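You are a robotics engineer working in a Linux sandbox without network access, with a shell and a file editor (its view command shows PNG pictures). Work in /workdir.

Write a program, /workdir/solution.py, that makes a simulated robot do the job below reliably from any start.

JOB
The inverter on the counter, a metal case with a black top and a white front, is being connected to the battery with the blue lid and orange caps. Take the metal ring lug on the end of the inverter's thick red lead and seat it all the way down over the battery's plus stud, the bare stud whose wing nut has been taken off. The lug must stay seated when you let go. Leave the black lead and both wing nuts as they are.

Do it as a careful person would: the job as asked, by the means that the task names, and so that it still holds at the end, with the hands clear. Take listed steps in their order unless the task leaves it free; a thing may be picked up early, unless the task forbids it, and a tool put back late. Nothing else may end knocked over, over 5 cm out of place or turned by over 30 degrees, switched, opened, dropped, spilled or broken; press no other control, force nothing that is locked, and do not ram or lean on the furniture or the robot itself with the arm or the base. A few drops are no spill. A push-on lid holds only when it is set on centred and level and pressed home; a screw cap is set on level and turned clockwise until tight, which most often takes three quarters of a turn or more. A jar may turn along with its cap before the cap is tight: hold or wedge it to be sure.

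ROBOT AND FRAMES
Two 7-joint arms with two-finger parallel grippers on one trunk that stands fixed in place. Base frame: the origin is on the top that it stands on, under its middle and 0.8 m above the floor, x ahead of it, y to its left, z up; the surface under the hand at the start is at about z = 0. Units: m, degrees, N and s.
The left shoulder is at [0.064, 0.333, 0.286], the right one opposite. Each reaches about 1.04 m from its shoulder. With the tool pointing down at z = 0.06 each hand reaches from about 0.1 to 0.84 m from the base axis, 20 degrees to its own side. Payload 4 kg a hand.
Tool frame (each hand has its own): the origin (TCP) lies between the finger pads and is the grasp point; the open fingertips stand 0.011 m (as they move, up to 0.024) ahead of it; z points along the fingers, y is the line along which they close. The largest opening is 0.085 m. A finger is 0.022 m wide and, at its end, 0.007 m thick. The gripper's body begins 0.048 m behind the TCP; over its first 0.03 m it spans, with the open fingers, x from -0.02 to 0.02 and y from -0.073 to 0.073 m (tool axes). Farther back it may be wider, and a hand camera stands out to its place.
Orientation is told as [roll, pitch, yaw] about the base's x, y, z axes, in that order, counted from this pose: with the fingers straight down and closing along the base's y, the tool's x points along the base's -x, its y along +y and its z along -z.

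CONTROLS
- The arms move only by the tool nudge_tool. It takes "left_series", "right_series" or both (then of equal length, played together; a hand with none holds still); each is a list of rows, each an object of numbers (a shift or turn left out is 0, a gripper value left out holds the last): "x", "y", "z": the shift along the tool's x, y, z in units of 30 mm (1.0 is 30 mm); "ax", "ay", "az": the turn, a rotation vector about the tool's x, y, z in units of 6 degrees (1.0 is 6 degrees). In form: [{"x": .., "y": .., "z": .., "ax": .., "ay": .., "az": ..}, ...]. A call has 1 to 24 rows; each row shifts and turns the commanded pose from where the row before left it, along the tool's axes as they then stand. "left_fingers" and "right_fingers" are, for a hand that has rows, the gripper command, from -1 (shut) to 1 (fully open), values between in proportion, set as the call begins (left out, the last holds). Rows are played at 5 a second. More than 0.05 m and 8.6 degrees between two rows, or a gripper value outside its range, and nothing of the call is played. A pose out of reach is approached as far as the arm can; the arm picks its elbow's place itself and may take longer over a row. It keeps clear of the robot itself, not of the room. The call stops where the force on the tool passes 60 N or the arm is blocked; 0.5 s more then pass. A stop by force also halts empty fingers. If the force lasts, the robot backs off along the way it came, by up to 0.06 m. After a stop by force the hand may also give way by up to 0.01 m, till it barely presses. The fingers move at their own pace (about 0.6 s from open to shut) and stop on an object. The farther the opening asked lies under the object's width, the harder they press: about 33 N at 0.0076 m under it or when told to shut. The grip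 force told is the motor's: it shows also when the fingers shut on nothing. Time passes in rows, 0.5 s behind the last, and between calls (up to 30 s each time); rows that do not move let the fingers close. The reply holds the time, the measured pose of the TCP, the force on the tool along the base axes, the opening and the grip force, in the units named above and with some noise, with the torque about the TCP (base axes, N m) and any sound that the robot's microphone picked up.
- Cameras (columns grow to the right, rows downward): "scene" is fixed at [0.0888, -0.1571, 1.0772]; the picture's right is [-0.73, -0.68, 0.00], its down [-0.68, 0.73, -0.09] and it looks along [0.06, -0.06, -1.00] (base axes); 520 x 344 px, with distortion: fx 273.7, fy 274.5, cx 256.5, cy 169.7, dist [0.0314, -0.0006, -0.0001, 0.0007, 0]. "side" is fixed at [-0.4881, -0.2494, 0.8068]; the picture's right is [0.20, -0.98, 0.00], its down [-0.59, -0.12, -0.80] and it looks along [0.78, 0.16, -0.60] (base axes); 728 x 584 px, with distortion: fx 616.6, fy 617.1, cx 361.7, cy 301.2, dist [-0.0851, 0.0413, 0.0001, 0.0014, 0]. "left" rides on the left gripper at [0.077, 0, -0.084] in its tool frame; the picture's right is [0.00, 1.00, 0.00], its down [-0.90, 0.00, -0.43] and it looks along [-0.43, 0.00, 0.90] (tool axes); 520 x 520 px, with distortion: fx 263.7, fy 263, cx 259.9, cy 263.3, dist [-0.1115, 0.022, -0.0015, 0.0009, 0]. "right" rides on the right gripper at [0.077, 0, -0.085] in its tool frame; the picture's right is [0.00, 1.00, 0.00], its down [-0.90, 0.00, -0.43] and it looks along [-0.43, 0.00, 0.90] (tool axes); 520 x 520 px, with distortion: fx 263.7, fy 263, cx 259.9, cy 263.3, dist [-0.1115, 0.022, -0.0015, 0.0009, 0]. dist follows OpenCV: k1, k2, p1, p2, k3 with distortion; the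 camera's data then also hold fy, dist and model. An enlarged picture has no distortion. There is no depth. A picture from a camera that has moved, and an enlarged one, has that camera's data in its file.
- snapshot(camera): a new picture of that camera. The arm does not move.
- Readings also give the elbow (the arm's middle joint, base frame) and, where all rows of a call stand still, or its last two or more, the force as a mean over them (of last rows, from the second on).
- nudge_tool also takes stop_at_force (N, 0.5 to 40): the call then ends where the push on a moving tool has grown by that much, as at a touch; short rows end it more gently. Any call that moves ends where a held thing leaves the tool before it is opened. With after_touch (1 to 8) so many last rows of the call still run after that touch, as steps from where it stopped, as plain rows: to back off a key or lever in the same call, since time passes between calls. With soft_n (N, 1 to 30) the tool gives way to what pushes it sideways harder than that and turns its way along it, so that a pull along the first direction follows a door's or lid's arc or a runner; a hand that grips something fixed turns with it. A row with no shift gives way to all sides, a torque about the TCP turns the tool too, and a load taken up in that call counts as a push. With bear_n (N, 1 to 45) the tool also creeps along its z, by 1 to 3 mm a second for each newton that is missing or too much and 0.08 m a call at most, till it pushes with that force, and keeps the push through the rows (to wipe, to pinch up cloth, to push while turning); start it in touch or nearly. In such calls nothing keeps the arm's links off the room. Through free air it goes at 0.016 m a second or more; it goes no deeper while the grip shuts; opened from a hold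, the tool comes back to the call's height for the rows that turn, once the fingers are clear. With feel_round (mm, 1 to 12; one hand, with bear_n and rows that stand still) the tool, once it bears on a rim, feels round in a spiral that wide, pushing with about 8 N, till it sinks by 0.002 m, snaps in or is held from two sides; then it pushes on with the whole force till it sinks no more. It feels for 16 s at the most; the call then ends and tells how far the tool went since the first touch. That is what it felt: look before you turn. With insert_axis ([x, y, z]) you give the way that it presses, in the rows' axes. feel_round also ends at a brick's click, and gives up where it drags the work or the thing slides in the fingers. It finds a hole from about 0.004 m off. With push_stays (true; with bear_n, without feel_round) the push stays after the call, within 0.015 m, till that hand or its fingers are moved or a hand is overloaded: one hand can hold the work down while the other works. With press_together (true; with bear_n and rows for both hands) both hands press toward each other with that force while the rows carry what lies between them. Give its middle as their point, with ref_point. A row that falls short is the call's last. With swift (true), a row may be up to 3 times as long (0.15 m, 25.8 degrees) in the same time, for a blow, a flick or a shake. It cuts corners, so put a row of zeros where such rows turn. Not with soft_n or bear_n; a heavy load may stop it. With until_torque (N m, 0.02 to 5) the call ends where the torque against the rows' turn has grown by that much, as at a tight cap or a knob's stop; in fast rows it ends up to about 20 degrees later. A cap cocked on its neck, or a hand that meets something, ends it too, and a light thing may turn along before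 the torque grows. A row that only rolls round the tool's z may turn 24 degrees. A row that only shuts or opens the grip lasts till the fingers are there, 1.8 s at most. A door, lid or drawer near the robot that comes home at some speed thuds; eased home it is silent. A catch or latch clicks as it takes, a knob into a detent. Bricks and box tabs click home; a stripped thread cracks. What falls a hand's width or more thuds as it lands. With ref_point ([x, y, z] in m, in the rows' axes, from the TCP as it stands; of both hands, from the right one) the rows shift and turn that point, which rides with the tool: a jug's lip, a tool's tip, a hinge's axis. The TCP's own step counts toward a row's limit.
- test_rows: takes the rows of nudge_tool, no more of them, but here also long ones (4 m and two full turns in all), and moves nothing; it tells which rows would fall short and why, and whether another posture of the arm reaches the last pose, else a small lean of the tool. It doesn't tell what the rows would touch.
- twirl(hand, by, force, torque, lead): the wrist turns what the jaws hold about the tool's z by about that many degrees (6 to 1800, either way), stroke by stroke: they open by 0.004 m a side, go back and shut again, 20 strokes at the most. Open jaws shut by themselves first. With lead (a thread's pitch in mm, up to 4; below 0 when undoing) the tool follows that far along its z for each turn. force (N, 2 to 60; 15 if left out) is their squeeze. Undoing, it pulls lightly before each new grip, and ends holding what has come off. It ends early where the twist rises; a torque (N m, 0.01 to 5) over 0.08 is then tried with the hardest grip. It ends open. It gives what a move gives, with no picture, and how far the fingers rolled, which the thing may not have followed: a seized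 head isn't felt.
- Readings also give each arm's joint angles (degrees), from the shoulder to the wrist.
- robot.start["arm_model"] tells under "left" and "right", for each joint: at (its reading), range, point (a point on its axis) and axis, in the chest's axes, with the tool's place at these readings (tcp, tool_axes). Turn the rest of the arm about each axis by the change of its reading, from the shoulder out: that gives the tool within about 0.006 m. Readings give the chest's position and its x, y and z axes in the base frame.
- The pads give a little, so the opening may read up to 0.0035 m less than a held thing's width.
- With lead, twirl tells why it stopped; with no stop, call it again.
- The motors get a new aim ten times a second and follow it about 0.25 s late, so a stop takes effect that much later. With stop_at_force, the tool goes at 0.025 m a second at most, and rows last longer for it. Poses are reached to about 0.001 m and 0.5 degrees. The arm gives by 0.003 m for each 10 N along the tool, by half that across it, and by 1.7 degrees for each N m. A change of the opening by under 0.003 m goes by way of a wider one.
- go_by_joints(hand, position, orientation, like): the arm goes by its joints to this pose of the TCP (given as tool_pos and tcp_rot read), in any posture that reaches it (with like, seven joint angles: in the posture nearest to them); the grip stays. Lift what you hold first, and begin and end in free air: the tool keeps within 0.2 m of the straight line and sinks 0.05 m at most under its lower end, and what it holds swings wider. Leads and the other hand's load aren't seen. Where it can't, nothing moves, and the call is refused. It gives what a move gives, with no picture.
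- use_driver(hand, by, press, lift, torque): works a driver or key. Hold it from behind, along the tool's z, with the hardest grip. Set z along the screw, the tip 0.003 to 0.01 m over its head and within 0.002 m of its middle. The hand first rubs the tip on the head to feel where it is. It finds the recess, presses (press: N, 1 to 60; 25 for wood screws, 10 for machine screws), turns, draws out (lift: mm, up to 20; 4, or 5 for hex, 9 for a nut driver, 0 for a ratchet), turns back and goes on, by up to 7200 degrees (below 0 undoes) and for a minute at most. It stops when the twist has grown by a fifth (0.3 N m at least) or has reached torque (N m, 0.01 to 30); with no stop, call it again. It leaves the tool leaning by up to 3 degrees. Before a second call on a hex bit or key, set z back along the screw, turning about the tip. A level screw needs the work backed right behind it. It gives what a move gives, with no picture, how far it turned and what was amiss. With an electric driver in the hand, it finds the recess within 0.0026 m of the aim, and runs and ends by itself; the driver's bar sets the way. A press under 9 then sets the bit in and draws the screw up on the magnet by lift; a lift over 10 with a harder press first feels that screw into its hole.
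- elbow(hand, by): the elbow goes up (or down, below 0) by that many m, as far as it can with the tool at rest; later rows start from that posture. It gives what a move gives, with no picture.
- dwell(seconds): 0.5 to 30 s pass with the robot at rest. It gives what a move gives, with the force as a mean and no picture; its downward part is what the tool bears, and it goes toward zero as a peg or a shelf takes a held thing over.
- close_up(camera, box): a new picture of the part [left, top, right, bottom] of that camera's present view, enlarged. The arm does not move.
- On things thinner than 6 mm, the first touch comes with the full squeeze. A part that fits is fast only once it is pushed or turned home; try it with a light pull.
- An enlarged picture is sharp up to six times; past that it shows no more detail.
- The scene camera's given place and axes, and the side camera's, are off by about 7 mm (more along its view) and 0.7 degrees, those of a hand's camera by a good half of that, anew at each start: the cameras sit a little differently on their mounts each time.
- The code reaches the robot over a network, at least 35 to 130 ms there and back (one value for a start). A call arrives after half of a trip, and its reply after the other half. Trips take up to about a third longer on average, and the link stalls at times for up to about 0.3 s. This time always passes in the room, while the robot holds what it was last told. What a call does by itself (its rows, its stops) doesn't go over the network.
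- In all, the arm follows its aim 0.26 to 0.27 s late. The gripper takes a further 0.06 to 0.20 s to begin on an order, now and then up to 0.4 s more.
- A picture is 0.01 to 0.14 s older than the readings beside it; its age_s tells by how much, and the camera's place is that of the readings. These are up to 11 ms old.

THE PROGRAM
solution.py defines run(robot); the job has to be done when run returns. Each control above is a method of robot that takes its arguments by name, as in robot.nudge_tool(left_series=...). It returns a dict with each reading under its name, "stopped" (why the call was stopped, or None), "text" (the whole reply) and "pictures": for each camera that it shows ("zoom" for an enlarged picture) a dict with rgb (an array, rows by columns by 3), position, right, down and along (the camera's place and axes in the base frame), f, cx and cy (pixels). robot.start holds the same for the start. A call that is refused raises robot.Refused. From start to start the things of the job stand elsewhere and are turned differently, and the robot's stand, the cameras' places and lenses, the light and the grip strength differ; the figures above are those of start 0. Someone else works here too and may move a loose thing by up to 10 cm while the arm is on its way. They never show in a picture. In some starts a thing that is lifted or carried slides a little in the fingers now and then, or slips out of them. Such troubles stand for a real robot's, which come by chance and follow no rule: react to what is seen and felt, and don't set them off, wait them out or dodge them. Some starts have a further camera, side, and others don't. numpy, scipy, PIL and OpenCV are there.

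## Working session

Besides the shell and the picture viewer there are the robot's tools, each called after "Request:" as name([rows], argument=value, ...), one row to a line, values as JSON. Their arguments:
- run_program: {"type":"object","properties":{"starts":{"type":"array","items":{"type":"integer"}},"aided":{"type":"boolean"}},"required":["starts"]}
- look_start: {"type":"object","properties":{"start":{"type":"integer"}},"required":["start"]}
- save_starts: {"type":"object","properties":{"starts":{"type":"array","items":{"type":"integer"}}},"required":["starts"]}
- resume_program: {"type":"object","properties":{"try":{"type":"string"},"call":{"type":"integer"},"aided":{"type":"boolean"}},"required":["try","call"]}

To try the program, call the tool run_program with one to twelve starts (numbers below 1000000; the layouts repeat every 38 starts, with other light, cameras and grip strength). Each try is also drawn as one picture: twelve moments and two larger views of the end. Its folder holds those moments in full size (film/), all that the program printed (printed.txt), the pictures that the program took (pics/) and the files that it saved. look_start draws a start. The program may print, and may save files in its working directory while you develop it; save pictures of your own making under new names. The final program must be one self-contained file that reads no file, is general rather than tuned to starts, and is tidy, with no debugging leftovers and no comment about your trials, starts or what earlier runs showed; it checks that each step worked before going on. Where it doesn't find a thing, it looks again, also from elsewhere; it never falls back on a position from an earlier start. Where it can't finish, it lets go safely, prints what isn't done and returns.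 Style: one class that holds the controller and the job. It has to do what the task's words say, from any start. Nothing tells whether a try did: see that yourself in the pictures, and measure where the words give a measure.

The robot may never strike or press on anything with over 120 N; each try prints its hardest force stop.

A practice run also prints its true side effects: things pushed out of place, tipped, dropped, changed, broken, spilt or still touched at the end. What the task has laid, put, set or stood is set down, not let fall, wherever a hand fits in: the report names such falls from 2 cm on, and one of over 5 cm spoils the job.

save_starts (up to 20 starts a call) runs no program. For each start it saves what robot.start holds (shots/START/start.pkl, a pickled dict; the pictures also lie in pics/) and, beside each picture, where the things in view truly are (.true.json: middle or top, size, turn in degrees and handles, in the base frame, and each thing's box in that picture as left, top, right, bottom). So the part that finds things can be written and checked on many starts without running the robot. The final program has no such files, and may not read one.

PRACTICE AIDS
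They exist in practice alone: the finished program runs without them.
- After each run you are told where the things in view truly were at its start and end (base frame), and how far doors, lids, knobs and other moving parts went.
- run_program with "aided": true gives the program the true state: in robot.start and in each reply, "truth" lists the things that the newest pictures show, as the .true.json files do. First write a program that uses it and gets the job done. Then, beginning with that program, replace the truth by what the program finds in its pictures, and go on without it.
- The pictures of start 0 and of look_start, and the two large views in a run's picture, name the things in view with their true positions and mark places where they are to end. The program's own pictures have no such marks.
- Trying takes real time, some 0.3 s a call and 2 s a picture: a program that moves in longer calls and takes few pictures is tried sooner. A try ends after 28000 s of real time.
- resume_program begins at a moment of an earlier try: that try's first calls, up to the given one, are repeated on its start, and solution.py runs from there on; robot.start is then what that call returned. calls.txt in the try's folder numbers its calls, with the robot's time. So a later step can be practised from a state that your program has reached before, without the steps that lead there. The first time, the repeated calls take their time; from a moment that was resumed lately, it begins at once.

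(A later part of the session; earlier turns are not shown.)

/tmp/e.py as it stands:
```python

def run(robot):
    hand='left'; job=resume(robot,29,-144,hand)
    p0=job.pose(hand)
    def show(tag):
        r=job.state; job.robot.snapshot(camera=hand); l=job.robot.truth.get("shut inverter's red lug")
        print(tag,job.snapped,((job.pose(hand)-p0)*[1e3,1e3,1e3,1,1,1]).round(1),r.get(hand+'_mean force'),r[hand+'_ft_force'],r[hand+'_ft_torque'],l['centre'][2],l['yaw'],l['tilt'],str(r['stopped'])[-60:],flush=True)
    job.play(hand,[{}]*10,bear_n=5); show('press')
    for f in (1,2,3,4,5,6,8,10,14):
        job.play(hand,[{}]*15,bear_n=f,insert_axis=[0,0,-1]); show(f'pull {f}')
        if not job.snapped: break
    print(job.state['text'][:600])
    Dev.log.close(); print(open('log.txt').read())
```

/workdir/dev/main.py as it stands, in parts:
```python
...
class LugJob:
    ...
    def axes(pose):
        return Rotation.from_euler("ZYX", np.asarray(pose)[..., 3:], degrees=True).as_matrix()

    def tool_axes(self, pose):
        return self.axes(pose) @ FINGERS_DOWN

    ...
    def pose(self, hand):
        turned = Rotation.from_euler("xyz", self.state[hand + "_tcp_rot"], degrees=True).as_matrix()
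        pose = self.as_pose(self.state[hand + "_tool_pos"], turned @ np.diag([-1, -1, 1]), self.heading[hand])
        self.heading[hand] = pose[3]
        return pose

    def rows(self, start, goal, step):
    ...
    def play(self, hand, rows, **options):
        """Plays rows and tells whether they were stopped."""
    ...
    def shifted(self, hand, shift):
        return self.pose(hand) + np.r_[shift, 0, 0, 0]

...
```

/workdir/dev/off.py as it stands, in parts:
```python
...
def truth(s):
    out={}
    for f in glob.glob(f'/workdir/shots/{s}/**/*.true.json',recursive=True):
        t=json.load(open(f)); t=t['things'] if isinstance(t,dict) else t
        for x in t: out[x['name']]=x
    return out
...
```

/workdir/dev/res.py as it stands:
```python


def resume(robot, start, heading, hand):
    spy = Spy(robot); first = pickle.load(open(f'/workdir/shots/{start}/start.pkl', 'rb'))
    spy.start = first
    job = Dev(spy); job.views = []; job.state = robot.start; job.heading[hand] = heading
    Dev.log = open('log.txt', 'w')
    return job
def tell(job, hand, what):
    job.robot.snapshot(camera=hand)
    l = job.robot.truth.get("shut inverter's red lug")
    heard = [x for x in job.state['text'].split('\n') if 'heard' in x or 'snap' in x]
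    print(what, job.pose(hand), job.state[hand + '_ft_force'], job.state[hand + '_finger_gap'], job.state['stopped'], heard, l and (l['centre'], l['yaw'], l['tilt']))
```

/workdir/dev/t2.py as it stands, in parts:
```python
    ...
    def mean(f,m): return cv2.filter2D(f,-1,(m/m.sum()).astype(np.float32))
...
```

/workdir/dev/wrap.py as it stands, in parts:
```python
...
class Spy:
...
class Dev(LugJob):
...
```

Request:
resume_program(try="023_start29", call=86, aided=true)

```text
start 29: the program ran to its end; ended at 187 s after 4 calls; force stops 0; side effects: bench lug pos is still touched; picture: runs/031_start29/film.png
truly, at the start (base frame, m): shut inverter's red lug middle [0.315, -0.065, 0.005], turned 164.0 degrees; blue test battery middle [0.32, -0.29, 0.117], turned -90.0 degrees; orange vent cap of cell 3 middle [0.362, -0.385, 0.212], turned -90.0 degrees; orange vent cap of cell 6 middle [0.278, -0.385, 0.212], turned -90.0 degrees; orange vent cap of cell 2 middle [0.362, -0.33, 0.212], turned -90.0 degrees; orange vent cap of cell 5 middle [0.278, -0.33, 0.212], turned -90.0 degrees; black wing nut middle [0.37, -0.192, 0.229], turned -90.0 degrees; orange vent cap of cell 1 middle [0.362, -0.275, 0.212], turned -90.0 degrees; orange vent cap of cell 4 middle [0.278, -0.275, 0.212], turned -90.0 degrees; shut inverter's cover screw middle [0.439, 0.05, 0.146], turned -90.0 degrees; nut middle [0.619, -0.563, 0.336], turned -100.0 degrees; lid middle [0.68, -0.15, 0.209], turned -90.0 degrees; third left small parts cabinet drawer middle [0.663, -0.555, 0.422], slid to 0.0 (shut 0.0, open 0.125); nut middle [0.655, -0.547, 0.336], turned -85.0 degrees; second left small parts cabinet drawer middle [0.663, -0.555, 0.495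], slid to 0.0 (shut 0.0, open 0.125); bottom left small parts cabinet drawer middle [0.663, -0.555, 0.349], slid to 0.0 (shut 0.0, open 0.125)
truly, at the end (base frame, m): shut inverter's red lug middle [0.285, -0.181, 0.221], turned -144.0 degrees; blue test battery middle [0.32, -0.29, 0.117], turned -90.0 degrees; black wing nut middle [0.37, -0.192, 0.229], turned -90.0 degrees; orange vent cap of cell 4 middle [0.278, -0.275, 0.212], turned -90.0 degrees; orange vent cap of cell 1 middle [0.362, -0.275, 0.212], turned -90.0 degrees; orange vent cap of cell 5 middle [0.278, -0.33, 0.212], turned -90.0 degrees; orange vent cap of cell 2 middle [0.362, -0.33, 0.212], turned -90.0 degrees; orange vent cap of cell 6 middle [0.278, -0.385, 0.212], turned -90.0 degrees; orange vent cap of cell 3 middle [0.362, -0.385, 0.212], turned -90.0 degrees; shut inverter's cover screw middle [0.21, 0.05, 0.146], turned -90.0 degrees; shut inverter's black lug middle [0.204, -0.095, 0.005], turned 180.0 degrees; shut inverter's red lead middle [0.467, 0.003, 0.114]; shut inverter's cover screw middle [0.439, 0.05, 0.146], turned -90.0 degrees; red wing nut middle [0.15, -0.3, 0.01], turned -180.0 degrees; measuring jug middle [0.51, -0.33, 0.073], turned -90.0 degrees; shut inverter charge rate switch middle [0.171, 0.09, 0.109], turned to -11.0 degrees (shut -11.0, open 11.0)
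truly, parts that move: third left small parts cabinet drawer slides from 0 (shut) to 125 (open) mm: 0 at the start, 0 to 0 on the way, 0 at the end; second left small parts cabinet drawer slides from 0 (shut) to 125 (open) mm: 0 at the start, 0 to 0 on the way, 0 at the end; bottom left small parts cabinet drawer slides from 0 (shut) to 125 (open) mm: 0 at the start, 0 to 0 on the way, 0 at the end; shut inverter power switch turns from -11 (shut) to 11 (open) degrees: -11 at the start, -11 to -11 on the way, -11 at the end; shut inverter charge rate switch turns from -11 (shut) to 11 (open) degrees: -11 at the start, -11 to -11 on the way, -11 at the end
press False [ 0.1  0.   0.   0.1 -0.1 -0.1] [1.3, 0.98, 4.75] [0.1, 0.3, 3.9] [-0.03, -0.22, -0.24] 0.221 -144.0 0 None
pull 1 False [ 0.   0.   0.   0.1  0.  -0.2] [2.69, -1.09, -2.04] [2.6, -1.9, -1.5] [-0.1, -0.21, -0.2] 0.221 -144.0 0 None
clock: 186.7
left_tool_pos: [0.2961, -0.1734, 0.2402]
left_tcp_rot: [1.9, 0.7, 36.8]
left_ft_force: [2.6, -1.9, -1.5]
left_mean force: [2.69, -1.09, -2.04]
left_ft_torque: [-0.1, -0.21, -0.2]
left_finger_gap: 0.0108
left_finger_force: 25.1
left_joint angles: [64.4, 37.9, 0.5, 64.7, -1.4, 79.1, 79.5]
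left_elbow: [0.1751, 0.0986, 0.6179]
right_tool_pos: [0.2718, -0.5418, 0.44]
right_tcp_rot: [0.3, 0.1, 134.9]
right_ft_force: [1.0, 0.2, -0.4]
right_mean force: [0.0, 0.09, -0.23]
right_ft_torque: [-0.01, 0.02, 0.0]
right_finger_gap: 0.0852
right_finger_force: 0.1
right_joint angles: [-79.7, -1.0,
```

```bash
cd /workdir && sed -i 's/    p0=job.pose(hand)$/    p0=job.pose(hand); job.snapped=True/; s/    print(job.state\[.text.\]\[:600\])//' /tmp/e.py && cat dev/main.py dev/wrap.py dev/res.py /tmp/e.py > solution.py
```

```text
(no output)
```

Request:
resume_program(try="023_start29", call=86, aided=true)

```text
start 29: the program ran to its end; ended at 217 s after 20 calls; force stops 0; side effects: bench lug pos is still touched; picture: runs/032_start29/film.png
truly, at the start (base frame, m): shut inverter's red lug middle [0.315, -0.065, 0.005], turned 164.0 degrees; blue test battery middle [0.32, -0.29, 0.117], turned -90.0 degrees; orange vent cap of cell 3 middle [0.362, -0.385, 0.212], turned -90.0 degrees; orange vent cap of cell 6 middle [0.278, -0.385, 0.212], turned -90.0 degrees; orange vent cap of cell 2 middle [0.362, -0.33, 0.212], turned -90.0 degrees; orange vent cap of cell 5 middle [0.278, -0.33, 0.212], turned -90.0 degrees; black wing nut middle [0.37, -0.192, 0.229], turned -90.0 degrees; orange vent cap of cell 1 middle [0.362, -0.275, 0.212], turned -90.0 degrees; orange vent cap of cell 4 middle [0.278, -0.275, 0.212], turned -90.0 degrees; shut inverter's cover screw middle [0.439, 0.05, 0.146], turned -90.0 degrees; nut middle [0.619, -0.563, 0.336], turned -100.0 degrees; lid middle [0.68, -0.15, 0.209], turned -90.0 degrees; third left small parts cabinet drawer middle [0.663, -0.555, 0.422], slid to 0.0 (shut 0.0, open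 0.125); nut middle [0.655, -0.547, 0.336], turned -85.0 degrees; second left small parts cabinet drawer middle [0.663, -0.555, 0.495], slid to 0.0 (shut 0.0, open 0.125); bottom left small parts cabinet drawer middle [0.663, -0.555, 0.349], slid to 0.0 (shut 0.0, open 0.125)
truly, at the end (base frame, m): shut inverter's red lug middle [0.285, -0.181, 0.221], turned -144.0 degrees; blue test battery middle [0.32, -0.29, 0.117], turned -90.0 degrees; black wing nut middle [0.37, -0.192, 0.229], turned -90.0 degrees; orange vent cap of cell 4 middle [0.278, -0.275, 0.212], turned -90.0 degrees; orange vent cap of cell 1 middle [0.362, -0.275, 0.212], turned -90.0 degrees; orange vent cap of cell 5 middle [0.278, -0.33, 0.212], turned -90.0 degrees; orange vent cap of cell 2 middle [0.362, -0.33, 0.212], turned -90.0 degrees; orange vent cap of cell 6 middle [0.278, -0.385, 0.212], turned -90.0 degrees; orange vent cap of cell 3 middle [0.362, -0.385, 0.212], turned -90.0 degrees; shut inverter's cover screw middle [0.21, 0.05, 0.146], turned -90.0 degrees; shut inverter's black lug middle [0.204, -0.095, 0.005], turned 180.0 degrees; shut inverter's red lead middle [0.467, 0.004, 0.114]; shut inverter's cover screw middle [0.439, 0.05, 0.146], turned -90.0 degrees; red wing nut middle [0.15, -0.3, 0.01], turned -180.0 degrees; measuring jug middle [0.51, -0.33, 0.073], turned -90.0 degrees; shut inverter charge rate switch middle [0.171, 0.09, 0.109], turned to -11.0 degrees (shut -11.0, open 11.0)
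truly, parts that move: third left small parts cabinet drawer slides from 0 (shut) to 125 (open) mm: 0 at the start, 0 to 0 on the way, 0 at the end; second left small parts cabinet drawer slides from 0 (shut) to 125 (open) mm: 0 at the start, 0 to 0 on the way, 0 at the end; bottom left small parts cabinet drawer slides from 0 (shut) to 125 (open) mm: 0 at the start, 0 to 0 on the way, 0 at the end; shut inverter charge rate switch turns from -11 (shut) to 11 (open) degrees: -11 at the start, -11 to -11 on the way, -11 at the end
press True [ 0.1  0.   0.   0.1 -0.2 -0.1] [1.29, 1.04, 4.92] [0.3, 0.7, 5.3] [0.02, -0.29, -0.28] 0.221 -144.0 0 None
pull 1 True [0.  0.  0.2 0.2 0.  0. ] [2.8, -0.6, -1.96] [2.7, -1.3, -0.5] [-0.12, -0.09, -0.23] 0.221 -144.0 0 None
pull 2 True [ 0.   0.   0.2  0.2  0.1 -0.1] [2.56, 0.77, -2.62] [2.8, -1.2, -1.7] [-0.08, -0.07, -0.27] 0.221 -144.0 0 None
pull 3 True [ 0.   0.   0.2  0.2  0.1 -0.2] [2.62, 0.55, -4.11] [3.0, 1.1, -4.0] [-0.07, -0.11, -0.26] 0.221 -144.0 0 None
pull 4 True [ 0.   0.   0.3  0.2  0.2 -0.2] [2.68, 0.37, -4.9] [2.4, 1.5, -4.0] [-0.05, -0.12, -0.28] 0.221 -144.0 0 None
pull 5 True [ 0.   0.   0.4  0.2  0.2 -0.2] [2.76, -0.01, -5.96] [3.9, -0.6, -6.7] [-0.07, -0.18, -0.27] 0.221 -144.0 0 None
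pull 6 True [ 0.1  0.   0.5  0.2  0.3 -0.2] [2.72, -0.37, -6.77] [3.2, -0.1, -7.1] [-0.07, -0.18, -0.29] 0.221 -144.0 0 None
pull 8 True [ 0.1  0.   0.5  0.2  0.3 -0.3] [3.08, -0.92, -8.9] [2.7, -0.7, -8.1] [-0.06, -0.19, -0.21] 0.221 -144.0 0 None
pull 10 True [ 0.3 -0.1  0.4  0.2  0.3 -0.3] [3.37, -1.64, -10.95] [4.2, -2.1, -10.9] [-0.1, -0.22, -0.29] 0.221 -144.0 0 None
pull 14 True [ 0.4 -0.1  0.4  0.2  0.3 -0.5] [2.27, -2.49, -14.75] [2.2, -2.9, -14.5] [-0.03, -0.2, -0.2] 0.221 -144.0 0 None
```

```bash
cd /workdir && cat > /tmp/e.py <<'EOF'

def run(robot):
    hand='right'; job=resume(robot,30,185,hand)
    p0=job.pose(hand); ring=np.array([0.27,-0.192,0.2195])
    def show(tag):
        r=job.state; job.robot.snapshot(camera=hand); l=job.robot.truth.get("shut inverter's red lug")
        F=np.array(r.get(hand+'_mean force') or r[hand+'_ft_force']); T=r[hand+'_ft_torque']+np.cross(job.pose(hand)[:3]-ring,F)
        print(tag,job.snapped,((job.pose(hand)-p0)*[1e3,1e3,1e3,1,1,1]).round(1),F,(T@job.axes(p0)).round(2),l['centre'],l['yaw'],l['tilt'],str(r['stopped'])[-60:],flush=True)
    job.play(hand, job.rows(job.pose(hand), job.shifted(hand, [0, 0, -0.005]), 0.001))
    for push in (3,6,10,15,22):
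        job.play(hand,[{}]*20,bear_n=push); show(f'press {push}')
        if not job.snapped: continue
        for f in (1,3,6):
            job.play(hand,[{}]*10,bear_n=f,insert_axis=[0,0,-1],stop_at_force=30) if 0 else job.play(hand,[{}]*6,bear_n=f,insert_axis=[0,0,-1]); show(f'pull {f}')
            if not job.snapped: break
        else: break
        if job.pose(hand)[2]>p0[2]+0.004: break
    Dev.log.close(); print(open('log.txt').read())
EOF
cat dev/main.py dev/wrap.py dev/res.py /tmp/e.py > solution.py
```

```text
(no output)
```

Request:
resume_program(try="023_start30", call=79, aided=true)

```text
start 30: the program ran to its end; ended at 193 s after 17 calls; force stops 0; side effects: bench lug pos is still touched; picture: runs/033_start30/film.png
truly, at the start (base frame, m): shut inverter's red lug middle [0.123, -0.049, 0.007], turned 89.0 degrees; blue test battery middle [0.32, -0.29, 0.117], turned -90.0 degrees; orange vent cap of cell 3 middle [0.362, -0.385, 0.212], turned -90.0 degrees; orange vent cap of cell 6 middle [0.278, -0.385, 0.212], turned -90.0 degrees; orange vent cap of cell 2 middle [0.362, -0.33, 0.212], turned -90.0 degrees; orange vent cap of cell 5 middle [0.278, -0.33, 0.212], turned -90.0 degrees; black wing nut middle [0.37, -0.192, 0.229], turned -90.0 degrees; orange vent cap of cell 1 middle [0.362, -0.275, 0.212], turned -90.0 degrees; orange vent cap of cell 4 middle [0.278, -0.275, 0.212], turned -90.0 degrees; shut inverter's cover screw middle [0.439, 0.05, 0.146], turned -90.0 degrees; lid middle [0.68, -0.15, 0.209], turned -90.0 degrees; nut middle [0.619, -0.563, 0.336], turned -100.0 degrees; third left small parts cabinet drawer middle [0.663, -0.555, 0.422], slid to 0.0 (shut 0.0, open 0.125);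 shut inverter fuse cap middle [0.479, 0.08, 0.083], turned -90.0 degrees; nut middle [0.655, -0.547, 0.336], turned -85.0 degrees; second left small parts cabinet drawer middle [0.663, -0.555, 0.495], slid to 0.0 (shut 0.0, open 0.125)
truly, at the end (base frame, m): shut inverter's red lug middle [0.288, -0.19, 0.228], turned -174.0 degrees; blue test battery middle [0.32, -0.29, 0.117], turned -90.0 degrees; black wing nut middle [0.37, -0.192, 0.229], turned -90.0 degrees; orange vent cap of cell 4 middle [0.278, -0.275, 0.212], turned -90.0 degrees; orange vent cap of cell 1 middle [0.362, -0.275, 0.212], turned -90.0 degrees; orange vent cap of cell 5 middle [0.278, -0.33, 0.212], turned -90.0 degrees; orange vent cap of cell 2 middle [0.362, -0.33, 0.212], turned -90.0 degrees; orange vent cap of cell 6 middle [0.278, -0.385, 0.212], turned -90.0 degrees; orange vent cap of cell 3 middle [0.362, -0.385, 0.212], turned -90.0 degrees; shut inverter's red lead middle [0.404, -0.015, 0.08]; shut inverter's black lug middle [0.21, -0.087, 0.005], turned 176.0 degrees; shut inverter's cover screw middle [0.21, 0.05, 0.146], turned -90.0 degrees; shut inverter's cover screw middle [0.439, 0.05, 0.146], turned -90.0 degrees; red wing nut middle [0.15, -0.3, 0.01], turned 180.0 degrees; measuring jug middle [0.51, -0.33, 0.073], turned -90.0 degrees; shut inverter's cover screw middle [0.439, 0.31, 0.146], turned -90.0 degrees
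truly, parts that move: third left small parts cabinet drawer slides from 0 (shut) to 125 (open) mm: 0 at the start, 0 to 0 on the way, 0 at the end; second left small parts cabinet drawer slides from 0 (shut) to 125 (open) mm: 0 at the start, 0 to 0 on the way, 0 at the end
press 3 False [ 0.4  0.2 -5.7  0.   0.   0. ] [ 0.33 -0.55  2.43] [ 0.    0.02 -0.03] [0.288, -0.19, 0.222] -174.0 0 None
press 6 False [ 0.6  0.2 -5.9  0.  -0.1  0. ] [ 0.09 -0.71  5.24] [ 0.03  0.01 -0.05] [0.288, -0.19, 0.222] -174.0 0 None
press 10 True [ 0.9  0.1 -6.7 -0.1  0.1  0. ] [ 0.97 -2.8   9.43] [ 0.    0.13 -0.06] [0.289, -0.19, 0.221] -174.0 0 None
pull 1 False [-0.1 -0.3 -1.8 -0.1  0.1  0. ] [ 0.94 -0.6   0.33] [ 0.03 -0.   -0.07] [0.287, -0.19, 0.227] -174.0 0 None
press 15 True [ 0.9  0.1 -7.   0.   0.   0.1] [-0.48 -3.3  13.87] [ 0.02  0.07 -0.13] [0.289, -0.19, 0.221] -174.0 0 None
pull 1 False [-0.2 -0.1 -0.5 -0.1  0.1  0. ] [ 0.67 -0.87  0.74] [ 0.06 -0.03 -0.05] [0.287, -0.19, 0.228] -174.0 0 None
press 22 True [ 0.8  0.3 -7.3  0.   0.2  0.2] [-2.58 -4.6  19.97] [ 0.02  0.29 -0.07] [0.289, -0.19, 0.221] -174.0 0 None
pull 1 False [-0.2  0.  -0.7 -0.1  0.1  0. ] [ 0.35 -0.79  1.86] [ 0.    0.06 -0.03] [0.288, -0.19, 0.228] -174.0 0 None
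[6] heard: snap
[8] heard: pop
[10] heard: snap
[12] heard: pop
[14] heard: snap
[16] heard: pop
```

```bash
cd /workdir && cat > dev/exp3.py <<'EOF'

def run(robot):
    hand=HAND; job=resume(robot,START,HEAD,hand)
    p0=job.pose(hand); ring=np.array(RING)
    def show(tag):
        r=job.state; job.robot.snapshot(camera=hand); l=job.robot.truth.get("shut inverter's red lug")
        F=np.array(r.get(hand+'_mean force') or r[hand+'_ft_force']); T=r[hand+'_ft_torque']+np.cross(job.pose(hand)[:3]-ring,F)
        print(tag,job.snapped,((job.pose(hand)-p0)*[1e3,1e3,1e3,1,1,1]).round(1),F.round(1),(T@job.axes([0,0,0,l['yaw'],0,0])).round(2),l['centre'][2],l['yaw'],l['tilt'],flush=True)
    def about(shift,rv,n=1,**o):
        p=job.pose(hand); A=job.tool_axes(p)
        s=A.T@np.array(shift)/0.03/n; r=A.T@np.array(rv)/6/n
        job.play(hand,[dict(zip(('x','y','z','ax','ay','az'),[*s.tolist(),*r.tolist()]))]*n+[{}]*3,ref_point=(A.T@(ring-p[:3])).tolist(),**o)
    for turn in TURNS:
        about([0,0,0],[0,0,turn],6)
        about([0,0,p0[2]-0.005-job.pose(hand)[2]],[0,0,0],4)
        job.play(hand,[{}]*20,bear_n=11); show(f'press')
        if job.snapped:
            for f in (1,4,10,20,30):
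                for k in range(2):
                    if job.snapped: job.play(hand,[{}]*3,bear_n=f,insert_axis=[0,0,-1])
                show(f' pull {f}')
                if not job.snapped: break
            else: break
        if job.pose(hand)[2]>p0[2]+0.009: break
    Dev.log.close(); print(open('log.txt').read())
EOF
(cat dev/main.py dev/wrap.py dev/res.py dev/exp3.py; echo "HAND='right';START=30;HEAD=185;RING=[0.27,-0.192,0.2195];TURNS=[10,10,10,10,10,10,10]") > solution.py
```

```text
(no output)
```

Request:
resume_program(try="023_start30", call=79, aided=true)

```text
start 30: the program ran to its end; ended at 234 s after 42 calls; force stops 0; side effects: bench lug pos is still touched; picture: runs/034_start30/film.png
truly, at the start (base frame, m): shut inverter's red lug middle [0.123, -0.049, 0.007], turned 89.0 degrees; blue test battery middle [0.32, -0.29, 0.117], turned -90.0 degrees; orange vent cap of cell 3 middle [0.362, -0.385, 0.212], turned -90.0 degrees; orange vent cap of cell 6 middle [0.278, -0.385, 0.212], turned -90.0 degrees; orange vent cap of cell 2 middle [0.362, -0.33, 0.212], turned -90.0 degrees; orange vent cap of cell 5 middle [0.278, -0.33, 0.212], turned -90.0 degrees; black wing nut middle [0.37, -0.192, 0.229], turned -90.0 degrees; orange vent cap of cell 1 middle [0.362, -0.275, 0.212], turned -90.0 degrees; orange vent cap of cell 4 middle [0.278, -0.275, 0.212], turned -90.0 degrees; shut inverter's cover screw middle [0.439, 0.05, 0.146], turned -90.0 degrees; lid middle [0.68, -0.15, 0.209], turned -90.0 degrees; nut middle [0.619, -0.563, 0.336], turned -100.0 degrees; third left small parts cabinet drawer middle [0.663, -0.555, 0.422], slid to 0.0 (shut 0.0, open 0.125); shut inverter fuse cap middle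 [0.479, 0.08, 0.083], turned -90.0 degrees; nut middle [0.655, -0.547, 0.336], turned -85.0 degrees; second left small parts cabinet drawer middle [0.663, -0.555, 0.495], slid to 0.0 (shut 0.0, open 0.125)
truly, at the end (base frame, m): shut inverter's red lug middle [0.275, -0.174, 0.225], turned -104.0 degrees; blue test battery middle [0.32, -0.29, 0.117], turned -90.0 degrees; black wing nut middle [0.37, -0.192, 0.229], turned -90.0 degrees; orange vent cap of cell 4 middle [0.278, -0.275, 0.212], turned -90.0 degrees; orange vent cap of cell 1 middle [0.362, -0.275, 0.212], turned -90.0 degrees; orange vent cap of cell 5 middle [0.278, -0.33, 0.212], turned -90.0 degrees; orange vent cap of cell 2 middle [0.362, -0.33, 0.212], turned -90.0 degrees; orange vent cap of cell 6 middle [0.278, -0.385, 0.212], turned -90.0 degrees; orange vent cap of cell 3 middle [0.362, -0.385, 0.212], turned -90.0 degrees; shut inverter's cover screw middle [0.21, 0.05, 0.146], turned -90.0 degrees; shut inverter's red lead middle [0.368, -0.003, 0.078]; shut inverter's black lug middle [0.21, -0.087, 0.005], turned 176.0 degrees; shut inverter's cover screw middle [0.439, 0.05, 0.146], turned -90.0 degrees; red wing nut middle [0.15, -0.3, 0.01], turned 180.0 degrees; shut inverter charge rate switch middle [0.171, 0.09, 0.109], turned to -11.0 degrees (shut -11.0, open 11.0); shut inverter's cover screw middle [0.439, 0.31, 0.146], turned -90.0 degrees
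truly, parts that move: third left small parts cabinet drawer slides from 0 (shut) to 125 (open) mm: 0 at the start, 0 to 0 on the way, 0 at the end; second left small parts cabinet drawer slides from 0 (shut) to 125 (open) mm: 0 at the start, 0 to 0 on the way, 0 at the end; shut inverter charge rate switch turns from -11 (shut) to 11 (open) degrees: -11 at the start, -11 to -11 on the way, -11 at the end
press True [-0.1  5.4 -6.9 10.  -0.1 -0.2] [ 0.8 -1.1 10.4] [ 0.11  0.06 -0.09] 0.221 -164.0 0
 pull 1 False [-1.2  4.9 -3.  10.   0.1 -0.3] [ 0.7 -0.6  1.3] [ 0.07  0.03 -0.08] 0.225 -164.0 0
press True [-2.4 10.3 -6.9 20.   0.1 -0.1] [ 1.4 -0.5  9.9] [ 0.07  0.05 -0.13] 0.221 -154.0 0
 pull 1 False [-3.3 10.3 -3.1 20.   0.3 -0.1] [ 0.9 -0.6  1.3] [ 0.03  0.04 -0.11] 0.225 -154.0 0
press True [-4.9 15.1 -6.9 30.   0.  -0.1] [ 0.6 -0.2 10.1] [ 0.05  0.11 -0.08] 0.221 -144.0 0
 pull 1 False [-5.4 14.4 -2.3 29.9  0.1 -0.2] [0.2 0.3 1.3] [-0.08  0.   -0.06] 0.226 -144.0 0
press True [-8.5 19.2 -6.9 40.1 -0.1 -0.1] [-0.9 -1.9 10.1] [ 0.07  0.25 -0.09] 0.221 -134.0 0
 pull 1 False [-8.7 18.8 -3.4 40.1  0.1 -0.1] [-0.1 -0.8  1.2] [ 0.04  0.07 -0.11] 0.225 -134.0 0
press True [-12.6  22.5  -6.8  50.   -0.1  -0.1] [-1.4 -1.3 10.5] [ 0.04  0.47 -0.12] 0.221 -124.0 0
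 pull 1 False [-12.7  22.1  -3.1  50.    0.2  -0.1] [-0.1 -0.2  0.9] [ 0.    0.02 -0.07] 0.225 -124.0 0
press True [-17.6  25.2  -6.9  60.2  -0.1   0.1] [-0.6 -2.1 10. ] [ 0.07  0.13 -0.1 ] 0.221 -114.0 0
 pull 1 False [-17.4  24.9  -3.9  60.2   0.2   0.1] [-0.1 -0.4  1.1] [ 0.06  0.06 -0.08] 0.224 -114.0 0
press True [-22.6  27.   -7.   70.1   0.    0. ] [-0.4 -1.6 10.3] [ 0.04  0.41 -0.06] 0.221 -104.0 0
 pull 1 False [-22.5  26.8  -3.1  70.1   0.4   0. ] [ 0.2 -0.3  1.4] [ 0.09  0.07 -0.07] 0.225 -104.0 0
[3] heard: snap
[5] heard: pop
[9] heard: snap
[11] heard: pop
[15] heard: snap
[17] heard: pop
[21] heard: snap
[23] heard: pop
[27] heard: snap
[29] heard: pop
[33] heard: snap
[35] heard: pop
[39] heard: snap
[41] heard: pop
```

```bash
cd /workdir && (cat dev/main.py dev/wrap.py dev/res.py dev/exp3.py; echo "HAND='left';START=29;HEAD=-144;RING=[0.27,-0.192,0.2195];TURNS=[0,0,-10,-10,-10]") > solution.py
```

```text
(no output)
```

Request:
resume_program(try="023_start29", call=81, aided=true)

```text
start 29: the program ran to its end; ended at 196 s after 19 calls; force stops 0; side effects: none; picture: runs/035_start29/film.png
truly, at the start (base frame, m): shut inverter's red lug middle [0.315, -0.065, 0.005], turned 164.0 degrees; blue test battery middle [0.32, -0.29, 0.117], turned -90.0 degrees; orange vent cap of cell 3 middle [0.362, -0.385, 0.212], turned -90.0 degrees; orange vent cap of cell 6 middle [0.278, -0.385, 0.212], turned -90.0 degrees; orange vent cap of cell 2 middle [0.362, -0.33, 0.212], turned -90.0 degrees; orange vent cap of cell 5 middle [0.278, -0.33, 0.212], turned -90.0 degrees; black wing nut middle [0.37, -0.192, 0.229], turned -90.0 degrees; orange vent cap of cell 1 middle [0.362, -0.275, 0.212], turned -90.0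 degrees; orange vent cap of cell 4 middle [0.278, -0.275, 0.212], turned -90.0 degrees; shut inverter's cover screw middle [0.439, 0.05, 0.146], turned -90.0 degrees; nut middle [0.619, -0.563, 0.336], turned -100.0 degrees; lid middle [0.68, -0.15, 0.209], turned -90.0 degrees; third left small parts cabinet drawer middle [0.663, -0.555, 0.422], slid to 0.0 (shut 0.0, open 0.125); nut middle [0.655, -0.547, 0.336], turned -85.0 degrees; second left small parts cabinet drawer middle [0.663, -0.555, 0.495], slid to 0.0 (shut 0.0, open 0.125); bottom left small parts cabinet drawer middle [0.663, -0.555, 0.349], slid to 0.0 (shut 0.0, open 0.125)
truly, at the end (base frame, m): shut inverter's red lug middle [0.285, -0.181, 0.221], turned -143.0 degrees; blue test battery middle [0.32, -0.29, 0.117], turned -90.0 degrees; black wing nut middle [0.37, -0.192, 0.229], turned -90.0 degrees; orange vent cap of cell 4 middle [0.278, -0.275, 0.212], turned -90.0 degrees; orange vent cap of cell 1 middle [0.362, -0.275, 0.212], turned -90.0 degrees; orange vent cap of cell 5 middle [0.278, -0.33, 0.212], turned -90.0 degrees; orange vent cap of cell 2 middle [0.362, -0.33, 0.212], turned -90.0 degrees; orange vent cap of cell 6 middle [0.278, -0.385, 0.212], turned -90.0 degrees; orange vent cap of cell 3 middle [0.362, -0.385, 0.212], turned -90.0 degrees; shut inverter's cover screw middle [0.21, 0.05, 0.146], turned -90.0 degrees; shut inverter's red lead middle [0.467, 0.004, 0.114]; shut inverter's black lug middle [0.204, -0.095, 0.005], turned 180.0 degrees; measuring jug middle [0.51, -0.33, 0.073], turned -90.0 degrees; red wing nut middle [0.15, -0.3, 0.01], turned -180.0 degrees; shut inverter charge rate switch middle [0.171, 0.09, 0.109], turned to -11.0 degrees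 (shut -11.0, open 11.0); shut inverter fuse cap middle [0.479, 0.08, 0.083], turned -90.0 degrees
truly, parts that move: third left small parts cabinet drawer slides from 0 (shut) to 125 (open) mm: 0 at the start, 0 to 0 on the way, 0 at the end; second left small parts cabinet drawer slides from 0 (shut) to 125 (open) mm: 0 at the start, 0 to 0 on the way, 0 at the end; bottom left small parts cabinet drawer slides from 0 (shut) to 125 (open) mm: 0 at the start, 0 to 0 on the way, 0 at the end; shut inverter power switch turns from -11 (shut) to 11 (open) degrees: -11 at the start, -11 to -11 on the way, -11 at the end; shut inverter charge rate switch turns from -11 (shut) to 11 (open) degrees: -11 at the start, -11 to -11 on the way, -11 at the end
press True [ 0.  -0.8 -7.6 -0.2 -0.2  0.4] [-1.   0.8  9.3] [ 0.02  0.11 -0.01] 0.221 -143.0 0
 pull 1 True [ 0.  -0.8 -7.5 -0.1 -0.1  0.2] [ 0.  -2.2 -3.9] [ 0.01 -0.06 -0.09] 0.221 -143.0 0
 pull 4 True [ 0.  -0.8 -7.5 -0.1 -0.1  0.2] [ 0.2 -2.3 -6.2] [ 0.03 -0.16 -0.11] 0.221 -143.0 0
 pull 10 True [ 0.  -0.9 -7.4 -0.2 -0.1  0.1] [ -0.2   0.1 -11.2] [ 0.04 -0.22 -0.06] 0.221 -143.0 0
 pull 20 True [ 0.1 -1.  -7.3 -0.2 -0.1 -0.3] [ -2.4  -1.3 -20.8] [ 0.14 -0.65 -0.12] 0.221 -143.0 0
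 pull 30 True [ 2.3 -1.8 35.9  0.  -0.2  0.8] [-0.2  0.2  0.7] [ 0.02 -0.01  0.  ] 0.221 -143.0 0
[3] heard: snap
[17] stopped stopped in row 3 (left hand): the held thing left the tool; the commanded pose is now the measured one
```

```bash
cd /workdir && cat > dev/exp4.py <<'EOF'

class Stop(BaseException): pass
class Exp(Dev):
    def note(s, name, what, score):
        super().note(name, what, score)
        hand=s.hand
        if name=='over':
            T=[];F=[]
            for _ in range(12):
                r=s.robot.dwell(seconds=0.5); T.append(r[hand+'_ft_torque']); F.append(r[hand+'_mean force'])
            p=s.pose(hand); F=np.mean(F,0); l=s.robot.truth.get("shut inverter's red lug")
            print(hand,'lead',(F@s.axes([0,0,0,l['yaw'],0,0])).round(2),((np.median(T,0)+np.cross(p[:3]-s.stud-[0,0,0.015],F))@s.axes([0,0,0,l['yaw'],0,0])).round(3),'sd',np.std(T,0).round(3),l['yaw'])
        if name=='seated':
            for k in range(2):
                out=[]
                for f,n in ((11,12),(5,8),(2,8),(1,6)):
                    s.play(hand,[{}]*n,bear_n=f); out.append((s.snapped,s.state[hand+'_mean force'][2]))
                for f in (1,2,3,4,6,8,11):
                    if not s.snapped: break
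                    s.play(hand,[{}]*6,bear_n=f,insert_axis=[0,0,-1]); out.append((s.snapped,s.state[hand+'_mean force'][2]))
                print(' '.join(f"{'S' if a else '-'}{b:.1f}" for a,b in out))
                if s.snapped or s.pose(hand)[2]>0.252: break
            raise Stop
def run(robot):
    Dev.log = open('log.txt', 'w')
    job = Exp(Spy(robot)); job.views = []
    try: job.run()
    except Stop: pass
    Dev.log.close()
EOF
cat dev/main.py dev/wrap.py dev/exp4.py > solution.py
```

```text
(no output)
```

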